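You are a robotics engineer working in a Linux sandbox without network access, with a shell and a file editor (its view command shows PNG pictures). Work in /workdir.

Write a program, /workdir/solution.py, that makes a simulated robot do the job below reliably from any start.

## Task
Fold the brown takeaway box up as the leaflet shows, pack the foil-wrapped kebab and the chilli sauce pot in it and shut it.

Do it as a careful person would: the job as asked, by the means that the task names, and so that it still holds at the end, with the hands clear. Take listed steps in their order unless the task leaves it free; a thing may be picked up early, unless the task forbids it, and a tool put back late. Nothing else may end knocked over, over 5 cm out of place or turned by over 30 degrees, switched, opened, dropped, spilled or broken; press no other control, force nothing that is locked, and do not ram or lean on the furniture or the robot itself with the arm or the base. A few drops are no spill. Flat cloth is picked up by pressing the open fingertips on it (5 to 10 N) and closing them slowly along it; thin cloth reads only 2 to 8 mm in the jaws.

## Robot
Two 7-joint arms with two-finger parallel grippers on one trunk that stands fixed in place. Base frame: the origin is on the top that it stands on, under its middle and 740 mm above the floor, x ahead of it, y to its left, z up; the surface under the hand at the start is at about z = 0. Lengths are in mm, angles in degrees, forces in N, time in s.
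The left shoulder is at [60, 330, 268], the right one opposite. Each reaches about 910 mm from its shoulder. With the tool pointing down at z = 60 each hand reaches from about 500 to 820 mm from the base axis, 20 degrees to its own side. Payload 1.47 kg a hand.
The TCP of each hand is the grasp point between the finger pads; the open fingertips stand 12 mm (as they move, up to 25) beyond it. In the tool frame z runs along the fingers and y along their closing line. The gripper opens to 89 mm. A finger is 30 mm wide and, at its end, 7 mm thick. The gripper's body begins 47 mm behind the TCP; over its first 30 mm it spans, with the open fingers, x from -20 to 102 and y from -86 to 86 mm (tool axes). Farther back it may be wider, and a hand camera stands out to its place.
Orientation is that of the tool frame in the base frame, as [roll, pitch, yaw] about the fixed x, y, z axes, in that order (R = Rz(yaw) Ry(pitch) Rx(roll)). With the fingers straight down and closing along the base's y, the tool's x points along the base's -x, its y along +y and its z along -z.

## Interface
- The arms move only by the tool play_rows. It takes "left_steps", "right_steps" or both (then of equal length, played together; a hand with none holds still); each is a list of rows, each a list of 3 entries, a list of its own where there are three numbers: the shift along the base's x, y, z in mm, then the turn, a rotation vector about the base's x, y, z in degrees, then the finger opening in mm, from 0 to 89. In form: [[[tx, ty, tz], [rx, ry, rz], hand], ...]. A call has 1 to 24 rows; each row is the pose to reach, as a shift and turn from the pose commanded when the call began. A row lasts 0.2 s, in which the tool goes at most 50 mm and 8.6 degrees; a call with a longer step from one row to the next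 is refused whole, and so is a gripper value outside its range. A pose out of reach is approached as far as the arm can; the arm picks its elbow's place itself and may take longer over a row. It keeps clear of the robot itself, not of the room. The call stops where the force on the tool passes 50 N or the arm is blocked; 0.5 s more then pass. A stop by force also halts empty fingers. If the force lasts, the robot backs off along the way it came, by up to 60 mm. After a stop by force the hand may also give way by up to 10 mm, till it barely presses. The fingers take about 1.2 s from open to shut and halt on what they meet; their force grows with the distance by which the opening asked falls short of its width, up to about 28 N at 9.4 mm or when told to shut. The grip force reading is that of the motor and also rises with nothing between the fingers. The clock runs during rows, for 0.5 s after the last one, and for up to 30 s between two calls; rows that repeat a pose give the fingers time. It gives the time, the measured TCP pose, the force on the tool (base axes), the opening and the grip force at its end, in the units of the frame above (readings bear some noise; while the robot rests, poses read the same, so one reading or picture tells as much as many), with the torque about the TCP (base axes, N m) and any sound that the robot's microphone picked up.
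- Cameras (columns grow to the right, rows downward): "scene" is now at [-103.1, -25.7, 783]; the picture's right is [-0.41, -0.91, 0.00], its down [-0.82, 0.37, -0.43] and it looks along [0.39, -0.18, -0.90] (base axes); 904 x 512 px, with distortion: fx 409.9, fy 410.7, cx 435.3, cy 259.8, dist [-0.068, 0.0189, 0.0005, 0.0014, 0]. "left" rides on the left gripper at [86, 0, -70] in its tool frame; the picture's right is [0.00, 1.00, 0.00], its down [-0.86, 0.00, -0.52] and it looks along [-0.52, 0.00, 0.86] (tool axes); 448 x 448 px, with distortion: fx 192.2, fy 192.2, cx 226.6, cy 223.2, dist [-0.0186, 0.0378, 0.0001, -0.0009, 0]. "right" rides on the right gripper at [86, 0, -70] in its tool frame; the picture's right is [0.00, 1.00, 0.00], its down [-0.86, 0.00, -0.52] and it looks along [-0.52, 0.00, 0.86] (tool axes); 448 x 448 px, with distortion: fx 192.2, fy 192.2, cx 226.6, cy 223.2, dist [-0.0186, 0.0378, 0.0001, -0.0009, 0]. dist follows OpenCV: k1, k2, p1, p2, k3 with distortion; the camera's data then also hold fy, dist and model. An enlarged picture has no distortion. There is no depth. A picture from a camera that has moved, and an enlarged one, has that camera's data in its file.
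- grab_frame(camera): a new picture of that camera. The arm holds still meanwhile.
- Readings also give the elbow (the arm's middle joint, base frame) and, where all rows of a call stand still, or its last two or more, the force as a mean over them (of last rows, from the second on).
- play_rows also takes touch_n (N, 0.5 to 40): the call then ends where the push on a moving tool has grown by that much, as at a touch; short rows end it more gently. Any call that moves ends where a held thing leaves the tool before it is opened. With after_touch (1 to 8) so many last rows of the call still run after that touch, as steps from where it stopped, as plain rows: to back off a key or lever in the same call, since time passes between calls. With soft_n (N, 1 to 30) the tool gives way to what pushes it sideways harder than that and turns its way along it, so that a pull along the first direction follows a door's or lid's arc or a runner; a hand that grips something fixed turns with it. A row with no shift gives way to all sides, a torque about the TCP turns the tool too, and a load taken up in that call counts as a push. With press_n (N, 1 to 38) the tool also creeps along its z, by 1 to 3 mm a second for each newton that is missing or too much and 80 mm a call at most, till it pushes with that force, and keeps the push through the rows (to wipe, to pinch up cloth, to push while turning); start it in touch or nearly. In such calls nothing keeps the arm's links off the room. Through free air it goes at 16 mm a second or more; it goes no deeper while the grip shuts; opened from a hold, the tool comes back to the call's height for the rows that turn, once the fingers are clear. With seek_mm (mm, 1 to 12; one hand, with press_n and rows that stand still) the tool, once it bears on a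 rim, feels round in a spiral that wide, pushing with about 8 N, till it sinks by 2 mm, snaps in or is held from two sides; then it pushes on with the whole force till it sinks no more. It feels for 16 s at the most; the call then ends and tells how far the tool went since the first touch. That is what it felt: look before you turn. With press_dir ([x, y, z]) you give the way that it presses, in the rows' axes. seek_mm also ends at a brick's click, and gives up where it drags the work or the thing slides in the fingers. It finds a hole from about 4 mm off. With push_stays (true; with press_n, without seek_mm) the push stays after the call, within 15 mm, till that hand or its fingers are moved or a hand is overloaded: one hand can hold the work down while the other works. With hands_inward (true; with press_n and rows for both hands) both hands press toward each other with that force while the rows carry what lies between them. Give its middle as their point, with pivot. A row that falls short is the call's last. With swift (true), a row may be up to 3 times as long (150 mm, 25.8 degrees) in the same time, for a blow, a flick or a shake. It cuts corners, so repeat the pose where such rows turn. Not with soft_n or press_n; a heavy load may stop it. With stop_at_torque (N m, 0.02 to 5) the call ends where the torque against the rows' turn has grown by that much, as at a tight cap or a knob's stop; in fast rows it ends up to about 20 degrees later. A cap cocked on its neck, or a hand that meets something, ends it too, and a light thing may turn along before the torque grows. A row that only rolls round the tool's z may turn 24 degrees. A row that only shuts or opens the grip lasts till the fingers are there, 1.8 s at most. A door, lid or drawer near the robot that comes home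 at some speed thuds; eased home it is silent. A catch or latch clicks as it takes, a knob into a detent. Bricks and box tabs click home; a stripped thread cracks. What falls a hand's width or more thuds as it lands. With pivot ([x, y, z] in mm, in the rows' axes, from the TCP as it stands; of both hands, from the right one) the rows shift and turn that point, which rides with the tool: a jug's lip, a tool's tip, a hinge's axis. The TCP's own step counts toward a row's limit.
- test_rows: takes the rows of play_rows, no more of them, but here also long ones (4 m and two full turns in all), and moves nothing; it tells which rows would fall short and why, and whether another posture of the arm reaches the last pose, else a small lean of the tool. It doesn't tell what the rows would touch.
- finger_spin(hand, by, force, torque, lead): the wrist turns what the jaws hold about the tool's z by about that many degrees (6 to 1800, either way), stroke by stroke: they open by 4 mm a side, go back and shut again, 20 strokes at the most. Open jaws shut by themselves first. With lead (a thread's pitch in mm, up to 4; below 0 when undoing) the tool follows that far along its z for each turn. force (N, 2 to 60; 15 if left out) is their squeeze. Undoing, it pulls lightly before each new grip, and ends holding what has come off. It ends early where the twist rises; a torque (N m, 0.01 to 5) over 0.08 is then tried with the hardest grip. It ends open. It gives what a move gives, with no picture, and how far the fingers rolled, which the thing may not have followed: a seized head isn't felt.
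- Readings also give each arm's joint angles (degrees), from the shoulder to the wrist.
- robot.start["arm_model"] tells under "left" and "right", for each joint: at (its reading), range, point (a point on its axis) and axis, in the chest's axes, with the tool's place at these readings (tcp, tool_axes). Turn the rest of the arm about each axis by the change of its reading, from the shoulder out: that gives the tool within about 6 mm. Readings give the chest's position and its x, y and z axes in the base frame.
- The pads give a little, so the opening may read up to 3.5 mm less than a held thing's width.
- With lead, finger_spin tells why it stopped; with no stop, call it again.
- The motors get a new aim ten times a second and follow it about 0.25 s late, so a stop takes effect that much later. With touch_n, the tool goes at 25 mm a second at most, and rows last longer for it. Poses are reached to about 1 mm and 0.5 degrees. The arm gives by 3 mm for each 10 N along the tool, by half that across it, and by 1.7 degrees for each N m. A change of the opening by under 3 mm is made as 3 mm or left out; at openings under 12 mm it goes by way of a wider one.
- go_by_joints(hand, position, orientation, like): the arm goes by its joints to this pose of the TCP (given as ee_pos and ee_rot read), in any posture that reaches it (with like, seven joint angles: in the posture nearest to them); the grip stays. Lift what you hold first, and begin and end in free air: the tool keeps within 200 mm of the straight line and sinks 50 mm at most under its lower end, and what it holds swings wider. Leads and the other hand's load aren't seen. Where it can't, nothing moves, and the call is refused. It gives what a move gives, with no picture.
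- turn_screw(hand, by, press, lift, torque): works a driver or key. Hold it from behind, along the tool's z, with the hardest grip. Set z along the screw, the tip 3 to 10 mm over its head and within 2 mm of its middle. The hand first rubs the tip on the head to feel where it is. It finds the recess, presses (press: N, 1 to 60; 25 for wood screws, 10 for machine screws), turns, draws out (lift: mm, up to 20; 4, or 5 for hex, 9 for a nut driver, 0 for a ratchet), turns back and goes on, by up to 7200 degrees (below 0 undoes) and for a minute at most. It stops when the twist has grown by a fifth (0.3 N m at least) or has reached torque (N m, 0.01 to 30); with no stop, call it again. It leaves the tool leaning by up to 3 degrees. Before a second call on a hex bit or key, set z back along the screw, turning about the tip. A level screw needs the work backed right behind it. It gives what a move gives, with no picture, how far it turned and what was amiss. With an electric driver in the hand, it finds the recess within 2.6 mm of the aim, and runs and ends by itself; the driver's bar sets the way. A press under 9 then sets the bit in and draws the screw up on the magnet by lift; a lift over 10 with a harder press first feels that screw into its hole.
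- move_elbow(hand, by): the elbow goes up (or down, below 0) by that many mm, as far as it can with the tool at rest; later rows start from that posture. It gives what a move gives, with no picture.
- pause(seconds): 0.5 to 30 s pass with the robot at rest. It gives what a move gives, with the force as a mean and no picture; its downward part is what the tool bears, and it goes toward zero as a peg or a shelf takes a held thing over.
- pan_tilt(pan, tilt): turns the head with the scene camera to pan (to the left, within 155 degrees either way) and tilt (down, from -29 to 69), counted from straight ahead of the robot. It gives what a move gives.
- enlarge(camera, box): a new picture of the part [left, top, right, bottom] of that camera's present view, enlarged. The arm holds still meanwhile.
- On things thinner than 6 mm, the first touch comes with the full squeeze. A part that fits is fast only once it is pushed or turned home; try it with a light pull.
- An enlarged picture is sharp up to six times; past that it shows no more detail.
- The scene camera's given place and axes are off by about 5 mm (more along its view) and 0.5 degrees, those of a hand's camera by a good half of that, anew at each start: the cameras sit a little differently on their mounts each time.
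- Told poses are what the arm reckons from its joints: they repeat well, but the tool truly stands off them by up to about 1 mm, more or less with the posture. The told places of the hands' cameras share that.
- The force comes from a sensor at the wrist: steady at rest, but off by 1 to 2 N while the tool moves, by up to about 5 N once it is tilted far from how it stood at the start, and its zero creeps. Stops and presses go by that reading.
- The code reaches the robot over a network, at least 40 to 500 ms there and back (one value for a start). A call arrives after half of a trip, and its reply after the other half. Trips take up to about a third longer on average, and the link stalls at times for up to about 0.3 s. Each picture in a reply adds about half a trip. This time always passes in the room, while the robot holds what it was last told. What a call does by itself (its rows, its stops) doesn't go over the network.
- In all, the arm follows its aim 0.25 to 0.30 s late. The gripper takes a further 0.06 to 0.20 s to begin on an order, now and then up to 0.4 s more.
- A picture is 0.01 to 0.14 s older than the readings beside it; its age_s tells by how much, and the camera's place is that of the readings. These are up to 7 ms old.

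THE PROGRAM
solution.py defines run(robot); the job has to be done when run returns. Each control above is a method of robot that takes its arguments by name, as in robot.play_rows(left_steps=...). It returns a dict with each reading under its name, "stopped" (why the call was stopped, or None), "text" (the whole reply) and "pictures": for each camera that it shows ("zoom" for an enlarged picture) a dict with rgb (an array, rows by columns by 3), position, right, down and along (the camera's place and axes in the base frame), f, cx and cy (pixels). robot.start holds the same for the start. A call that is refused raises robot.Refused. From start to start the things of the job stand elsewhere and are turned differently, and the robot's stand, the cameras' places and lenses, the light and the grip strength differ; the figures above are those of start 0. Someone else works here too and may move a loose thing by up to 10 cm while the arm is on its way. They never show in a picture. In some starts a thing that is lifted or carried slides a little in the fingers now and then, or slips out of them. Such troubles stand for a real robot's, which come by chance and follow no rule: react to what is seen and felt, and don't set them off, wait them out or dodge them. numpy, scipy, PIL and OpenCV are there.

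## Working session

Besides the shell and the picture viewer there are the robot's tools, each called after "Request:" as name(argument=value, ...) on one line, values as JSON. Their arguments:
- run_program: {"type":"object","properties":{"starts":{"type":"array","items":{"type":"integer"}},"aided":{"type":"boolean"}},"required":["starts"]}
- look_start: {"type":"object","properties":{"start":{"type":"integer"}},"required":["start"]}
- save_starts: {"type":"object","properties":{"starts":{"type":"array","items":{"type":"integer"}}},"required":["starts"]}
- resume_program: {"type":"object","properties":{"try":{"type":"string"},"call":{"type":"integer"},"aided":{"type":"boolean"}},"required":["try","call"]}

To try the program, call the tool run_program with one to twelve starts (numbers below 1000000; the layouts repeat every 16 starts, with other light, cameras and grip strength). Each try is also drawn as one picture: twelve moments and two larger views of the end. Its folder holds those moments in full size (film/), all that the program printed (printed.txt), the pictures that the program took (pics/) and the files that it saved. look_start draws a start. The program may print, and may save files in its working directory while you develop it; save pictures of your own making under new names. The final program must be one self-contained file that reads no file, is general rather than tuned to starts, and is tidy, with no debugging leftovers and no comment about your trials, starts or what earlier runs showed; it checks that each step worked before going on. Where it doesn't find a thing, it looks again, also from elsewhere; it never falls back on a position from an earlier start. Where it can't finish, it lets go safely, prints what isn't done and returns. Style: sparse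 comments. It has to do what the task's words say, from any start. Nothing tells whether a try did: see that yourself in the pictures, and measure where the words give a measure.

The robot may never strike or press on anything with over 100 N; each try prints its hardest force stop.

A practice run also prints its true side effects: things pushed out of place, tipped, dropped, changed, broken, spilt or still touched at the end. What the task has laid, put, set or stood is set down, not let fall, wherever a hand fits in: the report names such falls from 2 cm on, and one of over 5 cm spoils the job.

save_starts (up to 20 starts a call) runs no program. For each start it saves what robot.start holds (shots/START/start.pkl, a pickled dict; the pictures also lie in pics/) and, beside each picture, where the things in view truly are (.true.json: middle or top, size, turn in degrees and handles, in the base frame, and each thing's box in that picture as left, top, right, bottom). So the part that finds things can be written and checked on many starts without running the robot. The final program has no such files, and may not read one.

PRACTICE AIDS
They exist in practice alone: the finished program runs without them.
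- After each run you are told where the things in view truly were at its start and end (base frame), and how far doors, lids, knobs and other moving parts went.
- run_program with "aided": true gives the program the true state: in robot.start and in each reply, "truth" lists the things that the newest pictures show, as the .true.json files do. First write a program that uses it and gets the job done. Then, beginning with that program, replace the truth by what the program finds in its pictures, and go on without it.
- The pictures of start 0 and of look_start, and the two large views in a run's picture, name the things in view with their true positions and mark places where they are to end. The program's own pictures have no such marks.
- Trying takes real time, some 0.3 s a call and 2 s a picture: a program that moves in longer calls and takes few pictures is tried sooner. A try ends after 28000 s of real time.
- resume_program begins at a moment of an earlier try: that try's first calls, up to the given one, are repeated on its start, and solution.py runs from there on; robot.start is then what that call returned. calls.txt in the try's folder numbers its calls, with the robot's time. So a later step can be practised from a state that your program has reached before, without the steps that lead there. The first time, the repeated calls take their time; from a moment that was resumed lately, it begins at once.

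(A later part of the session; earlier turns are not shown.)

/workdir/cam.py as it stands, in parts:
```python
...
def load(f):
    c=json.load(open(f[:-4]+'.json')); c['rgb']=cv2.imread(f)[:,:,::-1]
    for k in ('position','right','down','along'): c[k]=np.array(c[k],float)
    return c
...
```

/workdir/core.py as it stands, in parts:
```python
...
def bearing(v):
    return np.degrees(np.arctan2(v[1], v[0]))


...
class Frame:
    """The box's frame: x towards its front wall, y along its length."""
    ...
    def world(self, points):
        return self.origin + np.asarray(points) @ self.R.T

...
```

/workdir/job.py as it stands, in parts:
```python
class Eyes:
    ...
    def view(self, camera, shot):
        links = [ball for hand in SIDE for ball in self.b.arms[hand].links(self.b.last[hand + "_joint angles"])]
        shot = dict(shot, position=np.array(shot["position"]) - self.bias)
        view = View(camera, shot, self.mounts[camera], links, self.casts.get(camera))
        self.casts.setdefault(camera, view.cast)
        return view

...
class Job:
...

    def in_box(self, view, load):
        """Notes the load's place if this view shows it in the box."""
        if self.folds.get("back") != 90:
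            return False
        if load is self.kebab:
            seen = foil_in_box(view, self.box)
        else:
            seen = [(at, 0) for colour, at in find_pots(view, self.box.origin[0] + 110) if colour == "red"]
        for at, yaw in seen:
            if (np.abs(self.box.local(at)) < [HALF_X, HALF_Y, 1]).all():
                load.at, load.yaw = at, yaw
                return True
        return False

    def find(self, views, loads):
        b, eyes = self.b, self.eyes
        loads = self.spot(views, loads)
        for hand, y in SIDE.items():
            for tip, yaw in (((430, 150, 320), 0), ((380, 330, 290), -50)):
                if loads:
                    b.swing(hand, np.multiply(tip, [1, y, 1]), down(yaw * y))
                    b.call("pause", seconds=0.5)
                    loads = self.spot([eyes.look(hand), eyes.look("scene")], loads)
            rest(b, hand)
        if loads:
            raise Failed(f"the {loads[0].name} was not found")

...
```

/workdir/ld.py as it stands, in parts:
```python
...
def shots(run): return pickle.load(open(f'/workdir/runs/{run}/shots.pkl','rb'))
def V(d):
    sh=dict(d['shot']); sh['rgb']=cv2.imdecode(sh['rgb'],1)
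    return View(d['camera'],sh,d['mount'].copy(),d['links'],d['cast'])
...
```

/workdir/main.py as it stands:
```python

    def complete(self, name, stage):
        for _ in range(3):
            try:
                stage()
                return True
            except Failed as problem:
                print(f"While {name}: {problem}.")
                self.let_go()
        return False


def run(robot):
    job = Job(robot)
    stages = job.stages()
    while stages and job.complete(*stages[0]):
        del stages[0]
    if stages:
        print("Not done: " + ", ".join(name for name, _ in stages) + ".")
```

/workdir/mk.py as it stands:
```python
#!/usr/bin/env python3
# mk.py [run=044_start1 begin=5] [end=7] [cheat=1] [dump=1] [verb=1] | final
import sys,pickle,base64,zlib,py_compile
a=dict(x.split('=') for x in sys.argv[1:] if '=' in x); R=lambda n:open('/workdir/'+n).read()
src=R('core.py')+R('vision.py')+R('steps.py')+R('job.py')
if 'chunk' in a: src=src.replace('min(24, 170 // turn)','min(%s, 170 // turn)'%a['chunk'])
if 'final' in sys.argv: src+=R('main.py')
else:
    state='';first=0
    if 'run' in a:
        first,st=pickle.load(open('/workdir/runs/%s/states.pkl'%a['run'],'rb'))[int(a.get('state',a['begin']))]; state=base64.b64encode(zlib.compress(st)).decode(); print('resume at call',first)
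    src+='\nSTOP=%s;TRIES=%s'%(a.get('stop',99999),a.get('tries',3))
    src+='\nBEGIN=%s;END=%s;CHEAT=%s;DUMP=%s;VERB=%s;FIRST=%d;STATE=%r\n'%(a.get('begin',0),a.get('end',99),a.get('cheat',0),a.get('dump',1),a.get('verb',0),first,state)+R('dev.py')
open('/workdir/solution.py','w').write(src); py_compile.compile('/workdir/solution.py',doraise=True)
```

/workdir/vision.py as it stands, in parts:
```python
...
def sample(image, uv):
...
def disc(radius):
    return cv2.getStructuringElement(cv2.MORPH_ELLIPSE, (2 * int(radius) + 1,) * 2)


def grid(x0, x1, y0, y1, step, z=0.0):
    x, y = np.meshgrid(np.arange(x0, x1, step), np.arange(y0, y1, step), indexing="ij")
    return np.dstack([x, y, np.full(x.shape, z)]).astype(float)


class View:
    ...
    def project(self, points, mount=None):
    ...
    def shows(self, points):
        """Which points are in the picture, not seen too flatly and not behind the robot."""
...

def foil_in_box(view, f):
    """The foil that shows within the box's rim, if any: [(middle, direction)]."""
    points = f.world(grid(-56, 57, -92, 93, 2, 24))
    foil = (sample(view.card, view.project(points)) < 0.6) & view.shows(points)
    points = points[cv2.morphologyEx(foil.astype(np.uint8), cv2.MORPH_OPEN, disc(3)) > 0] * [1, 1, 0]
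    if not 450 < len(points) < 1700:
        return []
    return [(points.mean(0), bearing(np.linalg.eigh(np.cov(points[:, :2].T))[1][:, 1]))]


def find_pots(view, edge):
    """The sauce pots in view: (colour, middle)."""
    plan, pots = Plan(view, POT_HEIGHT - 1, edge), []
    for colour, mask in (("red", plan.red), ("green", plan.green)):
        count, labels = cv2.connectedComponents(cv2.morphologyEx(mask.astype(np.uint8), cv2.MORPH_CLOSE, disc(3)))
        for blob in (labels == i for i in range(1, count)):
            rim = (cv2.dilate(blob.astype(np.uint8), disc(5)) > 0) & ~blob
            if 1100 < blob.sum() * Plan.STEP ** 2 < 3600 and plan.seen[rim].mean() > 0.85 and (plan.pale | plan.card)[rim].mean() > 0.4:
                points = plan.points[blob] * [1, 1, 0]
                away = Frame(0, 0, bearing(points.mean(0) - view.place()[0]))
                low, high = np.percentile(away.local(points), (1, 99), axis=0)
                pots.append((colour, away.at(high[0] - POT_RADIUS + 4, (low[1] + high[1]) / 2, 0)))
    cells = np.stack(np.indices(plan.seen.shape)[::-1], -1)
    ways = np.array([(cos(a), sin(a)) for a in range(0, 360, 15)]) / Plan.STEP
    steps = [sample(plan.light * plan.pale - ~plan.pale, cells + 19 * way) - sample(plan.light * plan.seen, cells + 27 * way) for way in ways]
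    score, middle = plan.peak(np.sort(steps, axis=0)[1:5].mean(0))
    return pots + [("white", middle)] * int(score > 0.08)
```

View /workdir/tmp/a.png

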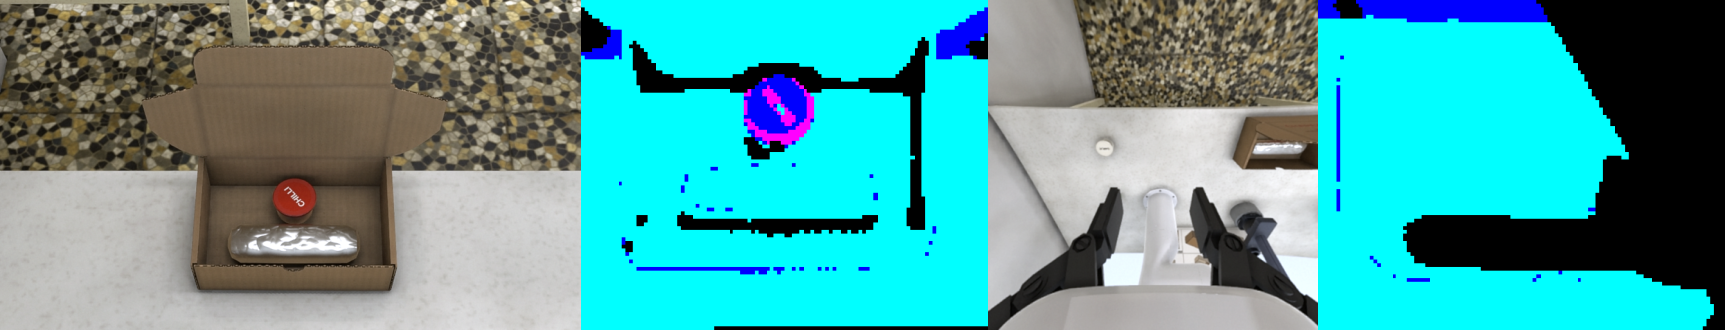

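```bash
cd /workdir && python3 - <<'EOF'
s=open('vision.py').read()
i=s.index('def foil_in_box'); j=s.index('def find_pots')
s=s[:i]+'''def find_in_box(view, f, foil):
    """The middle and direction of the foil, or else of the red pot, if it shows within the box's rim."""
    points = f.world(grid(-62 + 6 * foil, 57, -92, 93, 2, 24))
    uv = view.project(points)
    red, green, _ = np.moveaxis(sample(view.rgb, uv), -1, 0)
    mask = np.uint8((sample(view.card, uv) < 0.6) & view.shows(points) if foil else red > 2.1 * green + 0.03)
    mask = cv2.morphologyEx(mask if foil else cv2.morphologyEx(mask, cv2.MORPH_CLOSE, disc(3)), cv2.MORPH_OPEN, disc(3))
    points = points[mask > 0] * [1, 1, 0]
    if (450 < len(points) < 1700) if foil else (200 < len(points) < 800):
        return points.mean(0), bearing(np.linalg.eigh(np.cov(points[:, :2].T))[1][:, 1])


'''+s[j:]
open('vision.py','w').write(s)
s=open('job.py').read()
i=s.index('    def in_box'); j=s.index('    def find(')
s=s[:i]+'''    def in_box(self, view, load):
        """Notes the load's place if this view shows it in the box."""
        found = self.folds.get("back") == 90 and find_in_box(view, self.box, load is self.kebab)
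        if found:
            load.at, load.yaw = found
        return bool(found)

'''+s[j:]
open('job.py','w').write(s)
EOF
cat > /tmp/h.py <<'EOF'
exec(open('/workdir/ld.py').read())
np.set_printoptions(precision=2,suppress=True)
for d in shots('049_start1'):
    if d['n'] in (218,219,238,239,240,259,260,261,292):
        v=V(d); f=Frame(d['box'][0]+1,d['box'][1]-2.8,d['box'][2]); T=d['truth']
        r=find_in_box(v,f,False); k=find_in_box(v,f,True)
        rgb=sample(v.rgb,v.project(f.world(grid(-62,57,-92,93,2,24)))); q=rgb[...,0]/rgb[...,1]
        print(d['n'],d['camera'],r and r[0][:2]-T['chilli sauce pot']['centre'][:2],k and k[0][:2]-T['foil-wrapped kebab']['centre'][:2],np.percentile(q,(50,85,90,93,95,99)))
EOF
python3 /tmp/h.py; ./mk.py run=049_start1 state=10 begin=13 verb=1 tries=1
```

```text
218 scene None None [1.2  1.22 1.23 1.24 1.24 1.28]
219 left None None [nan nan nan nan nan nan]
238 scene None [-2.02 -5.5 ] [1.19 1.22 1.23 1.23 1.24 1.3 ]
239 left None [-2.19  0.6 ] [nan nan nan nan nan nan]
240 right None [-2.78 -5.01] [nan nan nan nan nan nan]
259 scene [ 3.22 -3.5 ] [-2.28 -5.72] [1.19 1.26 1.36 2.29 3.08 3.8 ]
260 left None [-2.84  0.41] [nan nan nan nan nan nan]
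261 right None [-3.4  -6.13] [nan nan nan nan nan nan]
292 scene [ 2.61 -2.76] [-1.95 -4.86] [1.2  1.26 1.35 2.36 3.08 3.73]
resume at call 291/tmp/h.py:7: RuntimeWarning: invalid value encountered in divide
  rgb=sample(v.rgb,v.project(f.world(grid(-62,57,-92,93,2,24)))); q=rgb[...,0]/rgb[...,1]
```

```bash
cd /workdir && sed -i 's/red > 2.1 \* green + 0.03/red > 1.8 * green + 0.03/' vision.py && ./mk.py run=049_start1 state=10 begin=13 verb=1 tries=1
```

```text
resume at call 291
```

Request:
resume_program(try="049_start1", call=291, aided=true)

```text
start 1: the program ran to its end; ended at 758 s after 41 calls; force stops 0; side effects: none; picture: runs/050_start1/film.png
truly, at the start (base frame, mm): brown takeaway box middle [207.0, 136.0, 1.0], turned 91.0 degrees; foil-wrapped kebab middle [280.0, -190.0, 15.0], turned 116.0 degrees; brown takeaway box inside top [203.0, 136.0, 2.0], turned 91.0 degrees; chilli sauce pot middle [213.0, 473.0, 14.0], turned -95.0 degrees; pickle pot middle [85.0, 490.0, 14.0], turned 90.0 degrees; brown takeaway box left front ear middle [302.0, 12.0, 1.0], turned to -0.0 degrees (shut 90.0, open 0.0); brown takeaway box front wall middle [300.0, 139.0, 1.0], turned to 0.0 degrees (shut 90.0, open 0.0); brown takeaway box left outer wall middle [210.0, 6.0, 1.0], turned to 0.0 degrees (shut 90.0, open 0.0); brown takeaway box left wall top middle [211.0, -27.0, 1.0], turned to 0.0 degrees (shut 90.0, open 0.0); garlic sauce pot middle [285.0, 490.0, 14.0], turned 90.0 degrees; brown takeaway box left inner wall middle [212.0, -59.0, 1.0], turned to 0.0 degrees (shut 90.0, open 0.0); brown takeaway box right front ear middle [295.0, 266.0, 1.0], turned to -0.0 degrees (shut 90.0, open 0.0); brown takeaway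 box right outer wall middle [203.0, 267.0, 1.0], turned to 0.0 degrees (shut 90.0, open 0.0); brown takeaway box left back ear middle [118.0, 7.0, 1.0], turned to 0.0 degrees (shut 90.0, open 0.0); brown takeaway box back wall middle [113.0, 134.0, 1.0], turned to -0.0 degrees (shut 90.0, open 0.0); brown takeaway box right wall top middle [203.0, 300.0, 1.0], turned to 0.0 degrees (shut 90.0, open 0.0)
truly, at the end (base frame, mm): brown takeaway box middle [297.0, 0.0, 1.0], turned -91.0 degrees; garlic sauce pot middle [285.0, 490.0, 14.0], turned 90.0 degrees; brown takeaway box right wall top middle [296.0, -98.0, 61.0], turned to 87.8 degrees (shut 90.0, open 0.0); brown takeaway box left wall top middle [298.0, 99.0, 61.0], turned to 87.9 degrees (shut 90.0, open 0.0); brown takeaway box right outer wall middle [296.0, -101.0, 31.0], turned to 89.6 degrees (shut 90.0, open 0.0); brown takeaway box right lid wing middle [295.0, -91.0, 36.0], turned to 93.1 degrees (shut 90.0, open 0.0); brown takeaway box right inner wall middle [296.0, -95.0, 32.0], turned to 91.5 degrees (shut 90.0, open 0.0); brown takeaway box left outer wall middle [298.0, 101.0, 31.0], turned to 89.6 degrees (shut 90.0, open 0.0); brown takeaway box left lid wing middle [296.0, 92.0, 36.0], turned to 92.9 degrees (shut 90.0, open 0.0); brown takeaway box left inner wall middle [298.0, 96.0, 32.0], turned to 91.4 degrees (shut 90.0, open 0.0); brown takeaway box right front ear middle [260.0, -98.0, 30.0], turned to 89.6 degrees (shut 90.0, open 0.0); brown takeaway box left front ear middle [262.0, 99.0, 30.0], turned to 89.6 degrees (shut 90.0, open 0.0); brown takeaway box lid middle [297.0, 0.0, 59.0], turned to 91.1 degrees (shut 90.0, open 0.0); pickle pot middle [85.0, 490.0, 14.0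], turned 90.0 degrees; brown takeaway box back wall middle [360.0, 0.0, 31.0], turned to 90.7 degrees (shut 90.0, open 0.0)
truly, parts that move: brown takeaway box left front ear turns from 90 (shut) to 0 (open) degrees: -0 at the start, -0 to 90.4 on the way, 89.6 at the end; brown takeaway box front wall turns from 90 (shut) to 0 (open) degrees: 0 at the start, 0 to 90.5 on the way, 89.5 at the end; brown takeaway box left outer wall turns from 90 (shut) to 0 (open) degrees: 0 at the start, 0 to 90.5 on the way, 89.6 at the end; brown takeaway box left wall top turns from 90 (shut) to 0 (open) degrees: 0 at the start, 0 to 101.1 on the way, 87.9 at the end; brown takeaway box left inner wall turns from 90 (shut) to 0 (open) degrees: 0 at the start, 0 to 106.4 on the way, 91.4 at the end; brown takeaway box right front ear turns from 90 (shut) to 0 (open) degrees: -0 at the start, -0 to 90 on the way, 89.6 at the end; brown takeaway box right outer wall turns from 90 (shut) to 0 (open) degrees: 0 at the start, 0 to 90.4 on the way, 89.6 at the end; brown takeaway box left back ear turns from 90 (shut) to 0 (open) degrees: 0 at the start, 0 to 90.9 on the way, 89.6 at the end
== 13 #313 t709 elbow 0 back=90 front=90 Lbackear=90? Lfrontear=90 Linner=92 Llidwing=93 Louter=90 Lwalltop=88 lid=-12 Rbackear=90? Rfrontear=90 Rinner=92 Rlidwing=93? Router=90? Rwalltop=88 tuckflap=51 
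== 14 #332 t758 elbow 2 back=91? front=90? Lbackear=90? Lfrontear=90 Linner=91 Llidwing=93 Louter=90 Lwalltop=88 lid=91 Rbackear=90? Rfrontear=90 Rinner=92 Rlidwing=93 Router=90 Rwalltop=88 tuckflap=88? 
DONE #332 t758
```

```bash
cd /workdir && ./mk.py
```

```text
(no output)
```

Request:
run_program(starts=[0,2,3,13], aided=true)

```text
start 0: the program ran to its end; ended at 250 s after 112 calls; force stops 0; side effects: none; picture: runs/051_start0/film.png
truly, at the start (base frame, mm): brown takeaway box middle [226.0, -112.0, 1.0], turned 112.0 degrees; foil-wrapped kebab middle [216.0, -458.0, 15.0], turned -158.0 degrees; brown takeaway box inside top [222.0, -114.0, 2.0], turned 112.0 degrees; chilli sauce pot middle [33.0, 112.0, 14.0], turned 53.0 degrees; brown takeaway box front wall middle [313.0, -78.0, 1.0], turned to 0.0 degrees (shut 90.0, open 0.0); brown takeaway box left front ear middle [358.0, -196.0, 1.0], turned to -0.0 degrees (shut 90.0, open 0.0); brown takeaway box right front ear middle [265.0, 39.0, 1.0], turned to -0.0 degrees (shut 90.0, open 0.0); tea strainer middle [15.0, -965.0, 22.0], turned 90.0 degrees; brown takeaway box left outer wall middle [274.0, -234.0, 1.0], turned to 0.0 degrees (shut 90.0, open 0.0); brown takeaway box right outer wall middle [178.0, 10.0, 1.0], turned to 0.0 degrees (shut 90.0, open 0.0); brown takeaway box left wall top middle [286.0, -264.0, 1.0], turned to 0.0 degrees (shut 90.0, open 0.0); brown takeaway box right wall top middle [166.0, 40.0, 1.0], turned to 0.0 degrees (shut 90.0, open 0.0); brown takeaway box left inner wall middle [298.0, -294.0, 1.0], turned to 0.0 degrees (shut 90.0, open 0.0); garlic sauce pot middle [285.0, 190.0, 14.0], turned 90.0 degrees; brown takeaway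 box back wall middle [139.0, -147.0, 1.0], turned to -0.0 degrees (shut 90.0, open 0.0); brown takeaway box right inner wall middle [155.0, 69.0, 1.0], turned to 0.0 degrees (shut 90.0, open 0.0)
truly, at the end (base frame, mm): brown takeaway box middle [225.0, -115.0, 1.0], turned 112.0 degrees; foil-wrapped kebab middle [216.0, -458.0, 15.0], turned -158.0 degrees; brown takeaway box inside top [222.0, -116.0, 2.0], turned 112.0 degrees; chilli sauce pot middle [33.0, 112.0, 14.0], turned 53.0 degrees; brown takeaway box left inner wall middle [297.0, -296.0, 1.0], turned to -0.0 degrees (shut 90.0, open 0.0); brown takeaway box left wall top middle [286.0, -267.0, 1.0], turned to -0.0 degrees (shut 90.0, open 0.0); garlic sauce pot middle [285.0, 190.0, 14.0], turned 90.0 degrees; brown takeaway box left outer wall middle [274.0, -237.0, 1.0], turned to 0.0 degrees (shut 90.0, open 0.0); brown takeaway box left front ear middle [358.0, -199.0, 1.0], turned to 0.0 degrees (shut 90.0, open 0.0); brown takeaway box left back ear middle [187.0, -266.0, 1.0], turned to 0.0 degrees (shut 90.0, open 0.0); brown takeaway box front wall middle [312.0, -80.0, 1.0], turned to 0.1 degrees (shut 90.0, open 0.0); brown takeaway box left lid wing middle [93.0, -291.0, 1.0], turned to 0.0 degrees (shut 90.0, open 0.0); pickle pot middle [85.0, 190.0, 14.0], turned 90.0 degrees; brown takeaway box back wall middle [138.0, -149.0, 1.0], turned to -0.0 degrees (shut 90.0, open 0.0); brown takeaway box right front ear middle [264.0, 37.0, 1.0], turned to 0.0 degrees (shut 90.0, open 0.0)
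truly, parts that move: brown takeaway box front wall turns from 90 (shut) to 0 (open) degrees: 0 at the start, 0 to 0.1 on the way, 0.1 at the end; brown takeaway box left front ear turns from 90 (shut) to 0 (open) degrees: -0 at the start, -0 to -0 on the way, 0 at the end; brown takeaway box right front ear turns from 90 (shut) to 0 (open) degrees: -0 at the start, -0 to -0 on the way, 0 at the end; brown takeaway box left outer wall turns from 90 (shut) to 0 (open) degrees: 0 at the start, 0 to 0 on the way, 0 at the end; brown takeaway box right outer wall turns from 90 (shut) to 0 (open) degrees: 0 at the start, 0 to 0.1 on the way, 0.1 at the end; brown takeaway box left wall top turns from 90 (shut) to 0 (open) degrees: 0 at the start, 0 to 0 on the way, -0 at the end; brown takeaway box right wall top turns from 90 (shut) to 0 (open) degrees: 0 at the start, 0 to 0 on the way, -0 at the end; brown takeaway box left inner wall turns from 90 (shut) to 0 (open) degrees: 0 at the start, 0 to 0 on the way, -0 at the end
!! 1 #39 the front wall could not be lifted @ catch_edge 
!! 1 #72 the front wall could not be lifted @ catch_edge 
   [73] the right wrist leant on something, up to 14 N
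!! 1 #105 the front wall could not be lifted @ catch_edge 
   [106] the right wrist leant on something, up to 12 N
GAVE UP

start 2: the program ran to its end; ended at 766 s after 331 calls; force stops 0; side effects: none; picture: runs/051_start2/film.png
truly, at the start (base frame, mm): brown takeaway box middle [210.0, 133.0, 1.0], turned 110.0 degrees; foil-wrapped kebab middle [185.0, -164.0, 15.0], turned 165.0 degrees; brown takeaway box inside top [207.0, 132.0, 2.0], turned 110.0 degrees; chilli sauce pot middle [166.0, 462.0, 14.0], turned 50.0 degrees; pickle pot middle [85.0, 490.0, 14.0], turned 90.0 degrees; brown takeaway box left front ear middle [340.0, 45.0, 1.0], turned to -0.0 degrees (shut 90.0, open 0.0); garlic sauce pot middle [285.0, 490.0, 14.0], turned 90.0 degrees; brown takeaway box left inner wall middle [276.0, -51.0, 1.0], turned to 0.0 degrees (shut 90.0, open 0.0); brown takeaway box left wall top middle [265.0, -21.0, 1.0], turned to 0.0 degrees (shut 90.0, open 0.0); brown takeaway box left outer wall middle [254.0, 10.0, 1.0], turned to 0.0 degrees (shut 90.0, open 0.0); brown takeaway box front wall middle [298.0, 164.0, 1.0], turned to 0.0 degrees (shut 90.0, open 0.0); brown takeaway box right inner wall middle [145.0, 317.0, 1.0], turned to 0.0 degrees (shut 90.0, open 0.0); brown takeaway box left back ear middle [166.0, -17.0, 1.0], turned to 0.0 degrees (shut 90.0, open 0.0); brown takeaway box right wall top middle [155.0, 287.0, 1.0], turned to 0.0 degrees (shut 90.0, open 0.0); brown takeaway box right front ear middle [254.0, 283.0, 1.0], turned to -0.0 degrees (shut 90.0, open 0.0)
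truly, at the end (base frame, mm): brown takeaway box middle [299.0, 0.0, 1.0], turned -90.0 degrees; garlic sauce pot middle [285.0, 490.0, 14.0], turned 90.0 degrees; brown takeaway box right wall top middle [299.0, -98.0, 61.0], turned to 88.6 degrees (shut 90.0, open 0.0); brown takeaway box left wall top middle [300.0, 99.0, 61.0], turned to 87.3 degrees (shut 90.0, open 0.0); brown takeaway box right outer wall middle [299.0, -101.0, 31.0], turned to 89.6 degrees (shut 90.0, open 0.0); brown takeaway box right lid wing middle [297.0, -91.0, 36.0], turned to 92.9 degrees (shut 90.0, open 0.0); brown takeaway box right inner wall middle [299.0, -95.0, 32.0], turned to 90.8 degrees (shut 90.0, open 0.0); brown takeaway box left outer wall middle [300.0, 101.0, 31.0], turned to 89.6 degrees (shut 90.0, open 0.0); brown takeaway box left lid wing middle [298.0, 92.0, 36.0], turned to 93.1 degrees (shut 90.0, open 0.0); brown takeaway box left inner wall middle [300.0, 96.0, 32.0], turned to 92.0 degrees (shut 90.0, open 0.0); brown takeaway box right front ear middle [263.0, -98.0, 30.0], turned to 89.6 degrees (shut 90.0, open 0.0); brown takeaway box left front ear middle [264.0, 99.0, 30.0], turned to 89.6 degrees (shut 90.0, open 0.0); brown takeaway box lid middle [299.0, 0.0, 59.0], turned to 90.8 degrees (shut 90.0, open 0.0); pickle pot middle [85.0, 490.0, 14.0], turned 90.0 degrees; brown takeaway box back wall middle [362.0, 0.0, 31.0], turned to 91.0 degrees (shut 90.0, open 0.0)
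truly, parts that move: brown takeaway box left front ear turns from 90 (shut) to 0 (open) degrees: -0 at the start, -20.7 to 152.3 on the way, 89.6 at the end; brown takeaway box left inner wall turns from 90 (shut) to 0 (open) degrees: 0 at the start, 0 to 108.5 on the way, 92 at the end; brown takeaway box left wall top turns from 90 (shut) to 0 (open) degrees: 0 at the start, 0 to 102.6 on the way, 87.3 at the end; brown takeaway box left outer wall turns from 90 (shut) to 0 (open) degrees: 0 at the start, 0 to 90.4 on the way, 89.6 at the end; brown takeaway box front wall turns from 90 (shut) to 0 (open) degrees: 0 at the start, 0 to 149.4 on the way, 89.4 at the end; brown takeaway box right inner wall turns from 90 (shut) to 0 (open) degrees: 0 at the start, 0 to 96.9 on the way, 90.8 at the end; brown takeaway box left back ear turns from 90 (shut) to 0 (open) degrees: 0 at the start, -27.6 to 152.1 on the way, 89.6 at the end; brown takeaway box right wall top turns from 90 (shut) to 0 (open) degrees: 0 at the start, -0.3 to 103.1 on the way, 88.6 at the end
DONE #331 t766

start 3: the program ran to its end; ended at 756 s after 332 calls; force stops 0; side effects: none; picture: runs/051_start3/film.png
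truly, at the start (base frame, mm): brown takeaway box middle [223.0, 172.0, 1.0], turned 103.0 degrees; foil-wrapped kebab middle [234.0, -106.0, 15.0], turned -3.0 degrees; brown takeaway box inside top [219.0, 171.0, 2.0], turned 103.0 degrees; chilli sauce pot middle [191.0, 482.0, 14.0], turned 54.0 degrees; brown takeaway box left front ear middle [342.0, 70.0, 1.0], turned to -0.0 degrees (shut 90.0, open 0.0); pickle pot middle [85.0, 490.0, 14.0], turned 90.0 degrees; brown takeaway box left inner wall middle [268.0, -18.0, 1.0], turned to 0.0 degrees (shut 90.0, open 0.0); brown takeaway box left wall top middle [261.0, 13.0, 1.0], turned to 0.0 degrees (shut 90.0, open 0.0); brown takeaway box left outer wall middle [253.0, 45.0, 1.0], turned to 0.0 degrees (shut 90.0, open 0.0); brown takeaway box front wall middle [314.0, 193.0, 1.0], turned to 0.0 degrees (shut 90.0, open 0.0); garlic sauce pot middle [285.0, 490.0, 14.0], turned 90.0 degrees; brown takeaway box right inner wall middle [178.0, 362.0, 1.0], turned to 0.0 degrees (shut 90.0, open 0.0); brown takeaway box left back ear middle [163.0, 27.0, 1.0], turned to 0.0 degrees (shut 90.0, open 0.0); brown takeaway box right wall top middle [186.0, 331.0, 1.0], turned to 0.0 degrees (shut 90.0, open 0.0)
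truly, at the end (base frame, mm): garlic sauce pot middle [285.0, 490.0, 14.0], turned 90.0 degrees; brown takeaway box right wall top middle [295.0, -97.0, 61.0], turned to 88.7 degrees (shut 90.0, open 0.0); brown takeaway box left wall top middle [296.0, 101.0, 61.0], turned to 88.4 degrees (shut 90.0, open 0.0); brown takeaway box right outer wall middle [295.0, -99.0, 31.0], turned to 89.6 degrees (shut 90.0, open 0.0); brown takeaway box left outer wall middle [296.0, 103.0, 31.0], turned to 89.6 degrees (shut 90.0, open 0.0); brown takeaway box right lid wing middle [293.0, -89.0, 36.0], turned to 93.0 degrees (shut 90.0, open 0.0); brown takeaway box right inner wall middle [295.0, -94.0, 32.0], turned to 90.6 degrees (shut 90.0, open 0.0); brown takeaway box left lid wing middle [295.0, 93.0, 36.0], turned to 93.9 degrees (shut 90.0, open 0.0); brown takeaway box left inner wall middle [296.0, 98.0, 32.0], turned to 90.9 degrees (shut 90.0, open 0.0); brown takeaway box right front ear middle [259.0, -96.0, 30.0], turned to 89.6 degrees (shut 90.0, open 0.0); brown takeaway box left front ear middle [261.0, 101.0, 30.0], turned to 89.6 degrees (shut 90.0, open 0.0); brown takeaway box lid middle [295.0, 2.0, 59.0], turned to 90.9 degrees (shut 90.0, open 0.0); pickle pot middle [85.0, 490.0, 14.0], turned 90.0 degrees; brown takeaway box back wall middle [358.0, 2.0, 31.0], turned to 91.0 degrees (shut 90.0, open 0.0)
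truly, parts that move: brown takeaway box left front ear turns from 90 (shut) to 0 (open) degrees: -0 at the start, -20.8 to 149.5 on the way, 89.6 at the end; brown takeaway box left inner wall turns from 90 (shut) to 0 (open) degrees: 0 at the start, 0 to 106.7 on the way, 90.9 at the end; brown takeaway box left wall top turns from 90 (shut) to 0 (open) degrees: 0 at the start, 0 to 88.8 on the way, 88.4 at the end; brown takeaway box left outer wall turns from 90 (shut) to 0 (open) degrees: 0 at the start, 0 to 90.4 on the way, 89.6 at the end; brown takeaway box front wall turns from 90 (shut) to 0 (open) degrees: 0 at the start, 0 to 149.5 on the way, 89.4 at the end; brown takeaway box right inner wall turns from 90 (shut) to 0 (open) degrees: 0 at the start, 0 to 106.1 on the way, 90.6 at the end; brown takeaway box left back ear turns from 90 (shut) to 0 (open) degrees: 0 at the start, -27.5 to 154.1 on the way, 89.6 at the end; brown takeaway box right wall top turns from 90 (shut) to 0 (open) degrees: 0 at the start, -0.2 to 103.3 on the way, 88.7 at the end
DONE #332 t755

start 13: the program ran to its end; ended at 71 s after 35 calls; force stops 0; side effects: none; picture: runs/051_start13/film.png
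truly, at the start (base frame, mm): brown takeaway box middle [159.0, 113.0, 1.0], turned 81.0 degrees; foil-wrapped kebab middle [184.0, -204.0, 15.0], turned 149.0 degrees; brown takeaway box inside top [155.0, 114.0, 2.0], turned 81.0 degrees; chilli sauce pot middle [178.0, 561.0, 14.0], turned -80.0 degrees; brown takeaway box front wall middle [251.0, 99.0, 1.0], turned to 0.0 degrees (shut 90.0, open 0.0); brown takeaway box left front ear middle [230.0, -26.0, 1.0], turned to -0.0 degrees (shut 90.0, open 0.0); pickle pot middle [35.0, 440.0, 14.0], turned 90.0 degrees; brown takeaway box right front ear middle [270.0, 224.0, 1.0], turned to -0.0 degrees (shut 90.0, open 0.0); garlic sauce pot middle [235.0, 440.0, 14.0], turned 90.0 degrees; brown takeaway box left outer wall middle [138.0, -16.0, 1.0], turned to 0.0 degrees (shut 90.0, open 0.0); brown takeaway box left wall top middle [133.0, -48.0, 1.0], turned to 0.0 degrees (shut 90.0, open 0.0); brown takeaway box right outer wall middle [179.0, 243.0, 1.0], turned to 0.0 degrees (shut 90.0, open 0.0); brown takeaway box left inner wall middle [128.0, -79.0, 1.0], turned to 0.0 degrees (shut 90.0, open 0.0); brown takeaway box right wall top middle [185.0, 275.0, 1.0], turned to 0.0 degrees (shut 90.0, open 0.0)
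truly, at the end (base frame, mm): brown takeaway box middle [159.0, 113.0, 1.0], turned 81.0 degrees; foil-wrapped kebab middle [184.0, -204.0, 15.0], turned 149.0 degrees; brown takeaway box inside top [155.0, 114.0, 2.0], turned 81.0 degrees; chilli sauce pot middle [178.0, 561.0, 14.0], turned -80.0 degrees; garlic sauce pot middle [235.0, 440.0, 14.0], turned 90.0 degrees; brown takeaway box right front ear middle [270.0, 224.0, 1.0], turned to -0.0 degrees (shut 90.0, open 0.0); brown takeaway box right inner wall middle [190.0, 306.0, 1.0], turned to 0.0 degrees (shut 90.0, open 0.0); brown takeaway box right wall top middle [185.0, 275.0, 1.0], turned to 0.0 degrees (shut 90.0, open 0.0); brown takeaway box right outer wall middle [179.0, 243.0, 1.0], turned to 0.0 degrees (shut 90.0, open 0.0); brown takeaway box front wall middle [251.0, 99.0, 1.0], turned to 0.0 degrees (shut 90.0, open 0.0); brown takeaway box right back ear middle [88.0, 253.0, 1.0], turned to 0.0 degrees (shut 90.0, open 0.0)
truly, parts that move: brown takeaway box front wall turns from 90 (shut) to 0 (open) degrees: 0 at the start, 0 to 0 on the way, 0 at the end; brown takeaway box left front ear turns from 90 (shut) to 0 (open) degrees: -0 at the start, -0 to -0 on the way, -0 at the end; brown takeaway box right front ear turns from 90 (shut) to 0 (open) degrees: -0 at the start, -0 to -0 on the way, -0 at the end; brown takeaway box left outer wall turns from 90 (shut) to 0 (open) degrees: 0 at the start, 0 to 0 on the way, 0 at the end; brown takeaway box left wall top turns from 90 (shut) to 0 (open) degrees: 0 at the start, 0 to 0 on the way, 0 at the end; brown takeaway box right outer wall turns from 90 (shut) to 0 (open) degrees: 0 at the start, 0 to 0 on the way, 0 at the end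; brown takeaway box left inner wall turns from 90 (shut) to 0 (open) degrees: 0 at the start, 0 to 0 on the way, 0 at the end; brown takeaway box right wall top turns from 90 (shut) to 0 (open) degrees: 0 at the start, 0 to 0 on the way, 0 at the end
!! 1 #20 go_by_joints was refused: it found no way there; nothing moved @ call 
!! 1 #27 go_by_joints was refused: it found no way there; nothing moved @ call 
!! 1 #34 go_by_joints was refused: it found no way there; nothing moved @ call 
GAVE UP
```

```bash
cd /workdir; cat > lg.sh <<'EOF'
#!/bin/bash
# lg.sh RUN FROM TO [cols]: per-call truth
awk -v a=$2 -v b=$3 '$1+0>=a && $1+0<=b' /workdir/runs/$1/log.txt | sed 's/ | [fc]\[[^|]*$//; s/ m\[[^]]*\]//g' | cut -c1-${4:-300}
EOF
cat > ev.sh <<'EOF'
#!/bin/bash
# ev.sh RUN: events only
grep -v '^[0-9]' /workdir/runs/$1/log.txt | cut -c1-${2:-150}
EOF
chmod +x ev.sh; ./lg.sh 051_start0 17 39 220; ./lg.sh 051_start13 17 21; ./ev.sh 051_start2 | tr '\n' ';' | cut -c1-6000
```

```text
17 look<locate t19 box 225.9 -112.3 21.6 |  | l [293, 376, 300] f[-0.2, -0.1, 0.0] w88.8 q[-2, -35, -1, 134, 0, 81, -2] | r [39, -266, 300] f[0.1, 0.1, 0.0] w88.8 q[-2, -35, -1, 134, 0, 81, -2]
18 grip<swing t41 box 225.9 -112.3 21.6 |  | l [293, 376, 300] f[-0.2, -0.1, -0.1] w84.8 q[-2, -35, 0, 134, 0, 81, -2] | r [38, -266, 300] f[-0.3, 0.2, -0.1] w88.8 q[-2, -35, -1, 134, 0, 81, -3]
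19 swing<raise_front t44 box 226.0 -112.2 21.6 |  | l [-27, -1, 160] f[0.1, 0.3, 0.1] w84.8 q[42, 5, 32, 121, -7, 55, -78] | r [39, -266, 300] f[-0.2, 0.3, -0.1] w88.8 q[-2, -35, -1, 134, 0, 81, -3]
20 grip<swing t47 box 226.0 -112.2 21.6 |  | l [-27, -1, 160] f[0.1, 0.2, 0.1] w84.8 q[42, 5, 32, 121, -7, 55, -78] | r [39, -266, 300] f[-0.5, 0.2, -0.1] w0.0 q[-2, -35, -1, 134, 0, 81, -3]
21 swing<raise_front t50 box 226.0 -112.2 21.6 |  | l [-27, -1, 160] f[0.1, 0.3, 0.0] w84.8 q[42, 5, 32, 121, -7, 55, -78] | r [139, -35, 159] f[-0.2, -0.1, 0.3] w0.0 q[6, -15, 31, 138, 9, 54, 99]
22 hold<raise_front t52 box 226.0 -112.2 21.6 |  | l [-28, -2, 10] f[-0.2, -0.1, 0.1] w84.8 q[49, 24, 25, 126, -23, 34, -66] | r [139, -36, 160] f[-0.3, -0.1, 0.2] w0.0 q[6, -15, 31, 138, 9, 54, 98]
23 touch<hold t54 box 226.0 -112.2 21.6 |  | l [-27, -2, 3] f[0.2, -0.1, 0.4] w85.2 q[49, 25, 24, 126, -24, 34, -66] | r [139, -36, 160] f[-0.1, -0.1, 0.2] w0.0 q[6, -15, 31, 138, 9, 54, 98]
24 press<hold t55 box 226.0 -112.2 21.6 |  | l [-27, -3, 0] f[2.2, 4.3, 17.6] w88.3 q[49, 25, 24, 126, -24, 34, -66] | r [139, -36, 160] f[-0.1, -0.1, 0.2] w0.0 q[6, -15, 31, 138, 9, 54, 98]
25 zoom<locate t55 box 226.0 -112.2 21.6 |  | l [-27, -3, 0] f[2.2, 4.3, 17.6] w88.3 q[49, 25, 24, 126, -24, 34, -66] | r [139, -36, 160] f[-0.1, -0.1, 0.2] w0.0 q[6, -15, 31, 138, 9, 54, 98]
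26 look<locate t55 box 226.0 -112.4 21.6 |  | l [-27, -3, 0] f[2.2, 4.3, 17.6] w88.3 q[49, 25, 24, 126, -24, 34, -66] | r [140, -36, 160] f[-0.1, -0.1, 0.2] w0.0 q[6, -15, 31, 138, 9, 54, 98]
27 catch_edge<lift_front t58 box 226.0 -112.4 21.6 |  | l [-27, -3, 0] f[2.2, 4.2, 17.4] w88.3 q[49, 25, 24, 126, -24, 34, -66] | r [139, -36, 9] f[-0.2, 0.2, 0.2] w0.0 q[5, 8, 31, 146, -11, 26, 114]
28 touch<catch_edge t61 box 226.0 -112.4 21.6 |  | l [-27, -3, 0] f[2.2, 4.1, 17.6] w88.3 q[49, 25, 24, 126, -24, 34, -66] | r [140, -36, 0] f[0.0, 0.0, 0.3] w0.0 q[6, 10, 30, 146, -13, 24, 116]
29 touch<catch_edge t65 box 226.0 -112.6 21.6 |  | l [-27, -3, 0] f[2.2, 4.1, 17.4] w88.3 q[49, 25, 24, 126, -24, 34, -66] | r [127, -36, 2] f[-1.1, 0.5, 3.2] w0.0 q[5, 8, 31, 149, -11, 24, 114]
30 press<catch_edge t66 box 226.0 -112.6 21.6 |  | l [-27, -3, 0] f[2.2, 4.1, 17.4] w88.3 q[49, 25, 24, 126, -24, 34, -66] | r [121, -36, 2] f[1.6, 0.5, 3.6] w0.0 q[5, 7, 32, 151, -10, 23, 114]
31 catch_edge<lift_front t68 box 226.0 -112.6 21.6 |  | l [-27, -3, 0] f[2.1, 4.1, 17.4] w88.3 q[49, 25, 24, 126, -24, 34, -66] | r [116, -36, 12] f[-0.5, 0.2, 0.0] w0.0 q[5, 4, 33, 151, -6, 25, 111]
32 catch_edge<lift_front t70 box 226.0 -112.6 21.6 |  | l [-27, -3, 0] f[1.9, 4.0, 17.3] w88.3 q[49, 25, 24, 126, -24, 34, -66] | r [138, -35, 7] f[-0.4, -0.0, -0.2] w0.0 q[5, 8, 31, 147, -11, 26, 114]
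33 touch<catch_edge t72 box 226.0 -112.6 21.6 |  | l [-27, -3, 0] f[2.0, 4.0, 17.4] w88.3 q[49, 25, 24, 126, -24, 34, -66] | r [138, -36, 0] f[-0.4, -0.0, 0.6] w0.0 q[6, 10, 30, 147, -13, 24, 115]
34 touch<catch_edge t76 box 226.0 -113.0 21.5 |  | l [-27, -3, 0] f[2.0, 3.9, 17.3] w88.3 q[49, 25, 24, 126, -24, 34, -66] | r [127, -35, 2] f[-1.4, 0.3, 3.1] w0.0 q[6, 8, 31, 149, -11, 24, 114]
35 press<catch_edge t77 box 226.0 -113.0 21.5 |  | l [-27, -3, 0] f[2.0, 4.0, 17.3] w88.3 q[49, 25, 24, 126, -24, 34, -66] | r [119, -35, 2] f[2.2, -0.0, 3.1] w0.0 q[6, 6, 31, 151, -10, 23, 114]
36 catch_edge<lift_front t79 box 226.0 -113.0 21.5 |  | l [-27, -3, 0] f[1.8, 3.9, 17.2] w88.3 q[49, 25, 24, 126, -24, 34, -66] | r [114, -35, 12] f[-0.4, 0.3, -0.1] w0.0 q[5, 3, 33, 152, -5, 25, 111]
37 catch_edge<lift_front t81 box 226.0 -113.0 21.5 |  | l [-27, -3, 0] f[1.7, 4.0, 17.2] w88.3 q[49, 25, 24, 126, -24, 34, -66] | r [138, -35, 7] f[-0.5, -0.2, 0.2] w0.0 q[6, 8, 30, 147, -11, 26, 114]
38 touch<catch_edge t83 box 226.0 -113.0 21.5 |  | l [-27, -3, 0] f[1.9, 3.9, 17.2] w88.3 q[49, 25, 24, 126, -24, 34, -66] | r [138, -35, 0] f[-0.2, 0.2, 0.6] w0.0 q[6, 10, 30, 147, -13, 24, 115]
39 touch<catch_edge t88 box 226.0 -113.0 21.5 |  | l [-27, -3, 0] f[1.6, 3.8, 17.0] w88.3 q[49, 25, 24, 126, -24, 34, -66] | r [122, -34, 2] f[1.8, 0.7, 3.6] w0.0 q[6, 7, 31, 150, -10, 23, 114]
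17 look<locate t18 box 158.7 113.2 -9.3 |  | l [161, 262, 300] f[0.0, 0.0, -0.2] w88.9 q[-2, -35, -1, 135, 0, 81, -2] | r [273, -420, 299] f[0.1, 0.4, 0.0] w88.9 q[-2, -35, 0, 134, 0, 81, -3]
18 swing<rest t41 box 158.7 113.2 -9.3 |  | l [161, 262, 301] f[-0.2, -0.2, -0.4] w88.9 q[-2, -35, -1, 134, 0, 81, -2] | r [440, -392, 299] f[-0.0, 0.1, -0.1] w88.9 q[-2, -2, 0, 105, 0, 77, -2]
19 grip<swing t42 box 158.7 113.2 -9.3 |  | l [161, 262, 301] f[0.0, 0.0, -0.2] w70.0 q[-2, -35, -1, 134, 0, 81, -2] | r [440, -393, 300] f[-0.1, 0.4, 0.2] w88.9 q[-2, -2, 0, 105, 0, 77, -2]
21 swing<rest t44 box 158.7 113.2 -9.3 |  | l [161, 262, 294] f[0.0, -0.1, -0.3] w70.0 q[-2, -35, -1, 134, 0, 81, -2] | r [272, -420, 300] f[-0.0, 0.3, -0.2] w88.9 q[-2, -36, 0, 135, 0, 81, -3]
 #13 spot kebab [-5. -1.] 1; #13 spot chilli [-0.4 -0.8] ;== 0 #13 t17 elbow 0  ; #17 loc lr 0.3 -0.9 0.1 > 0.3 -1.0 0.0 [np.float64(0.91)]; #17 spot chilli [-0.6 -1.1] ; #17 spot kebab [-5. -1.] 1; #22 spot kebab [-2.5 -1. ] -1; #35 loc lr 0.3 -1.0 0.0 > 0.3 -0.9 0.0 [np.float64(0.89)]; #35 spot chilli [-0.6 -1.1] ; #35 spot kebab [-1.  -1.5] 2; #44 loc l -0.0 -1.2 -0.1 > 0.4 -0.8 -0.0 [np.float64(0.84)];   [56] stopped in row 2 (right hand): the held thing left the tool;== 1 #59 t118 elbow 0 front=70 ; #61 loc r 1.5 -1.2 0.0 > -0.2 -1.1 0.1 [np.float64(0.86)]; #67 loc r 0.8 -1.4 0.1 > 0.3 0.8 0.1 [np.float64(0.79)];== 2 #67 t140 elbow 9 front=69 [ 0.4 -1.1  0. ]; #69 loc r 0.3 0.8 0.1 > 0.8 -0.2 0.1 [np.float64(0.79)];== 3 #82 t180 elbow 66 front=89 Lfrontear=-9 Rfrontear=-9 ; #94 loc l -0.6 -0.2 -0.4 > 0.9 -0.5 0.0 [np.float64(0.92)];  likeness [-37727.0, -29522.0];== 4 #94 t222 elbow 115 back=92 front=89 Lbackear=-13? Lfrontear=-9? Rbackear=-13 Rfrontear=-9 ;   [100] stopped in row 2 (right hand): the held thing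 left the tool; #106 loc r -0.1 -0.4 0.0 > 0.7 -0.3 -0.0 [np.float64(0.83)]; #122 loc r 0.5 -0.2 0.1 > 0.2 -0.3 -0.0 [np.float64(0.85)];  likeness [-1085.0, 0.0, -1419.0, -234.0];== 5 #122 t300 elbow 4 back=84 front=90 Lbackear=-13 Lfrontear=-9 Rbackear=91 Rfrontear=89 ; #133 loc l 0.5 -0.3 -0.2 > 0.7 -1.0 -0.1 [np.float64(0.92)]; #149 loc l 0.5 -0.4 -0.2 > 0.6 -0.4 -0.2 [np.float64(0.96)];  likeness [-1247.0, 0.0, -2101.0, -63.0];== 6 #149 t380 elbow 38 back=84 front=90 Lbackear=91 Lfrontear=91 Rbackear=91 Rfrontear=89 ;   [161] heard: click, click; #171 loc l 0.9 -0.4 -0.1 > 0.4 -0.5 -0.1 [np.float64(1.0)];  likeness [-4889.0];== 7 #171 t428 elbow 25 back=90 front=90 Lbackear=90? Lfrontear=90 Linner=92 Louter=90? Lwalltop=88 Rbackear=91 Rfrontear=89 ; #182 loc r -0.6 -1.0 0.3 > 0.6 -0.6 0.2 [np.float64(0.95)];   [193] stopped in row 12 (right hand): the held thing left the tool;   [196] heard: click, click; #206 loc r 0.6 -0.4 0.3 > 0.4 -0.3 0.2 [np.float64(1.01)];  likeness [-4646.0];== 8 #206 t496 elbow 5 back=90 front=90 Lbackear=90 Lfrontear=90 Linner=92 Louter=90 Lwalltop=87 Rbackear=90? Rfrontear=90 Rinner=91 Router=90? Rwallt; #209 loc r 1.3 -0.3 -0.1 > 0.5 -0.4 0.1 [np.float64(0.98)]; #215 loc lr 0.2 -0.4 0.2 > 0.4 -0.2 -0.1 [np.float64(0.96)]; #220 spot kebab [-6.  1.] 0; #234 loc lr 0.4 -0.2 -0.1 > 0.4 -0.2 -0.2 [np.float64(0.97)]; #234 inbox [19.  0.] kebab [-2.5 -4.8] 1;== 9 #234 t543 elbow 29 back=90? front=90? Lbackear=90 Lfrontear=90? Linner=92 Louter=90 Lwalltop=87 Rbackear=90 Rfrontear=90? Rinner=91 Router=90 Rwa; #237 loc lr 0.4 -0.2 -0.2 > 0.4 -0.2 -0.2 [np.float64(0.98)]; #242 spot chilli [-1.4 -2.1] ; #257 loc lr 0.4 -0.2 -0.2 > 0.4 -0.2 -0.1 [np.float64(0.98)]; #257 inbox [-33.  -0.] chilli [2.4 0.3] ;== 10 #257 t589 elbow 24 back=90? front=90? Lbackear=90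 Lfrontear=90? Linner=92 Louter=90 Lwalltop=87 Rbackear=90 Rfrontear=90? Rinner=91 Router=90 Rw; #260 loc lr 0.4 -0.2 -0.1 > 0.5 -0.2 -0.1 [np.float64(0.97)]; #273 loc r 0.2 -0.2 -0.0 > 0.1 -0.2 0.1 [np.float64(0.97)];  likeness [-901.0, -858.0];== 11 #273 t627 elbow 0 back=90 front=90 Lbackear=90 Lfrontear=90 Linner=92 Louter=90 Lwalltop=87 Rbackear=90? Rfrontear=90? Rinner=91? Rlidwing=93 Ro; #289 loc l -1.0 -0.7 -0.3 > -0.3 -0.5 -0.0 [np.float64(0.98)];  likeness [-436.0, -445.0];== 12 #289 t670 elbow 0 back=89 front=90 Lbackear=90? Lfrontear=90? Linner=92? Llidwing=93 Louter=90? Lwalltop=87 Rbackear=90 Rfrontear=90 Rinner=91 R; #295 loc lr 0.1 -0.7 0.3 > 0.4 -0.7 0.3 [np.float64(0.98)]; #301 loc r 0.7 -1.0 0.2 > 0.4 -0.5 0.1 [np.float64(0.98)]; #313 loc r 0.8 -1.0 -0.2 > 0.6 -0.2 -0.1 [np.float64(0.99)];  likeness [-917.0];== 13 #313 t718 elbow 1 back=89 front=90 Lbackear=91 Lfrontear=90 Linner=92 Llidwing=93 Louter=90 Lwalltop=87 lid=-12 Rbackear=90? Rfrontear=90? Rinne;  height 58.4; #331 loc lr -0.7 -1.4 0.6 > 0.4 -0.6 0.0 [np.float64(0.98)];  likeness [-12792.0, -9119.0];== 14 #331 t766 elbow 3 back=91? front=89? Lbackear=90 Lfrontear=90 Linner=92 Llidwing=93 Louter=90 Lwalltop=87 lid=91? Rbackear=90 Rfrontear=90 Rinne;DONE #331 t766;
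```

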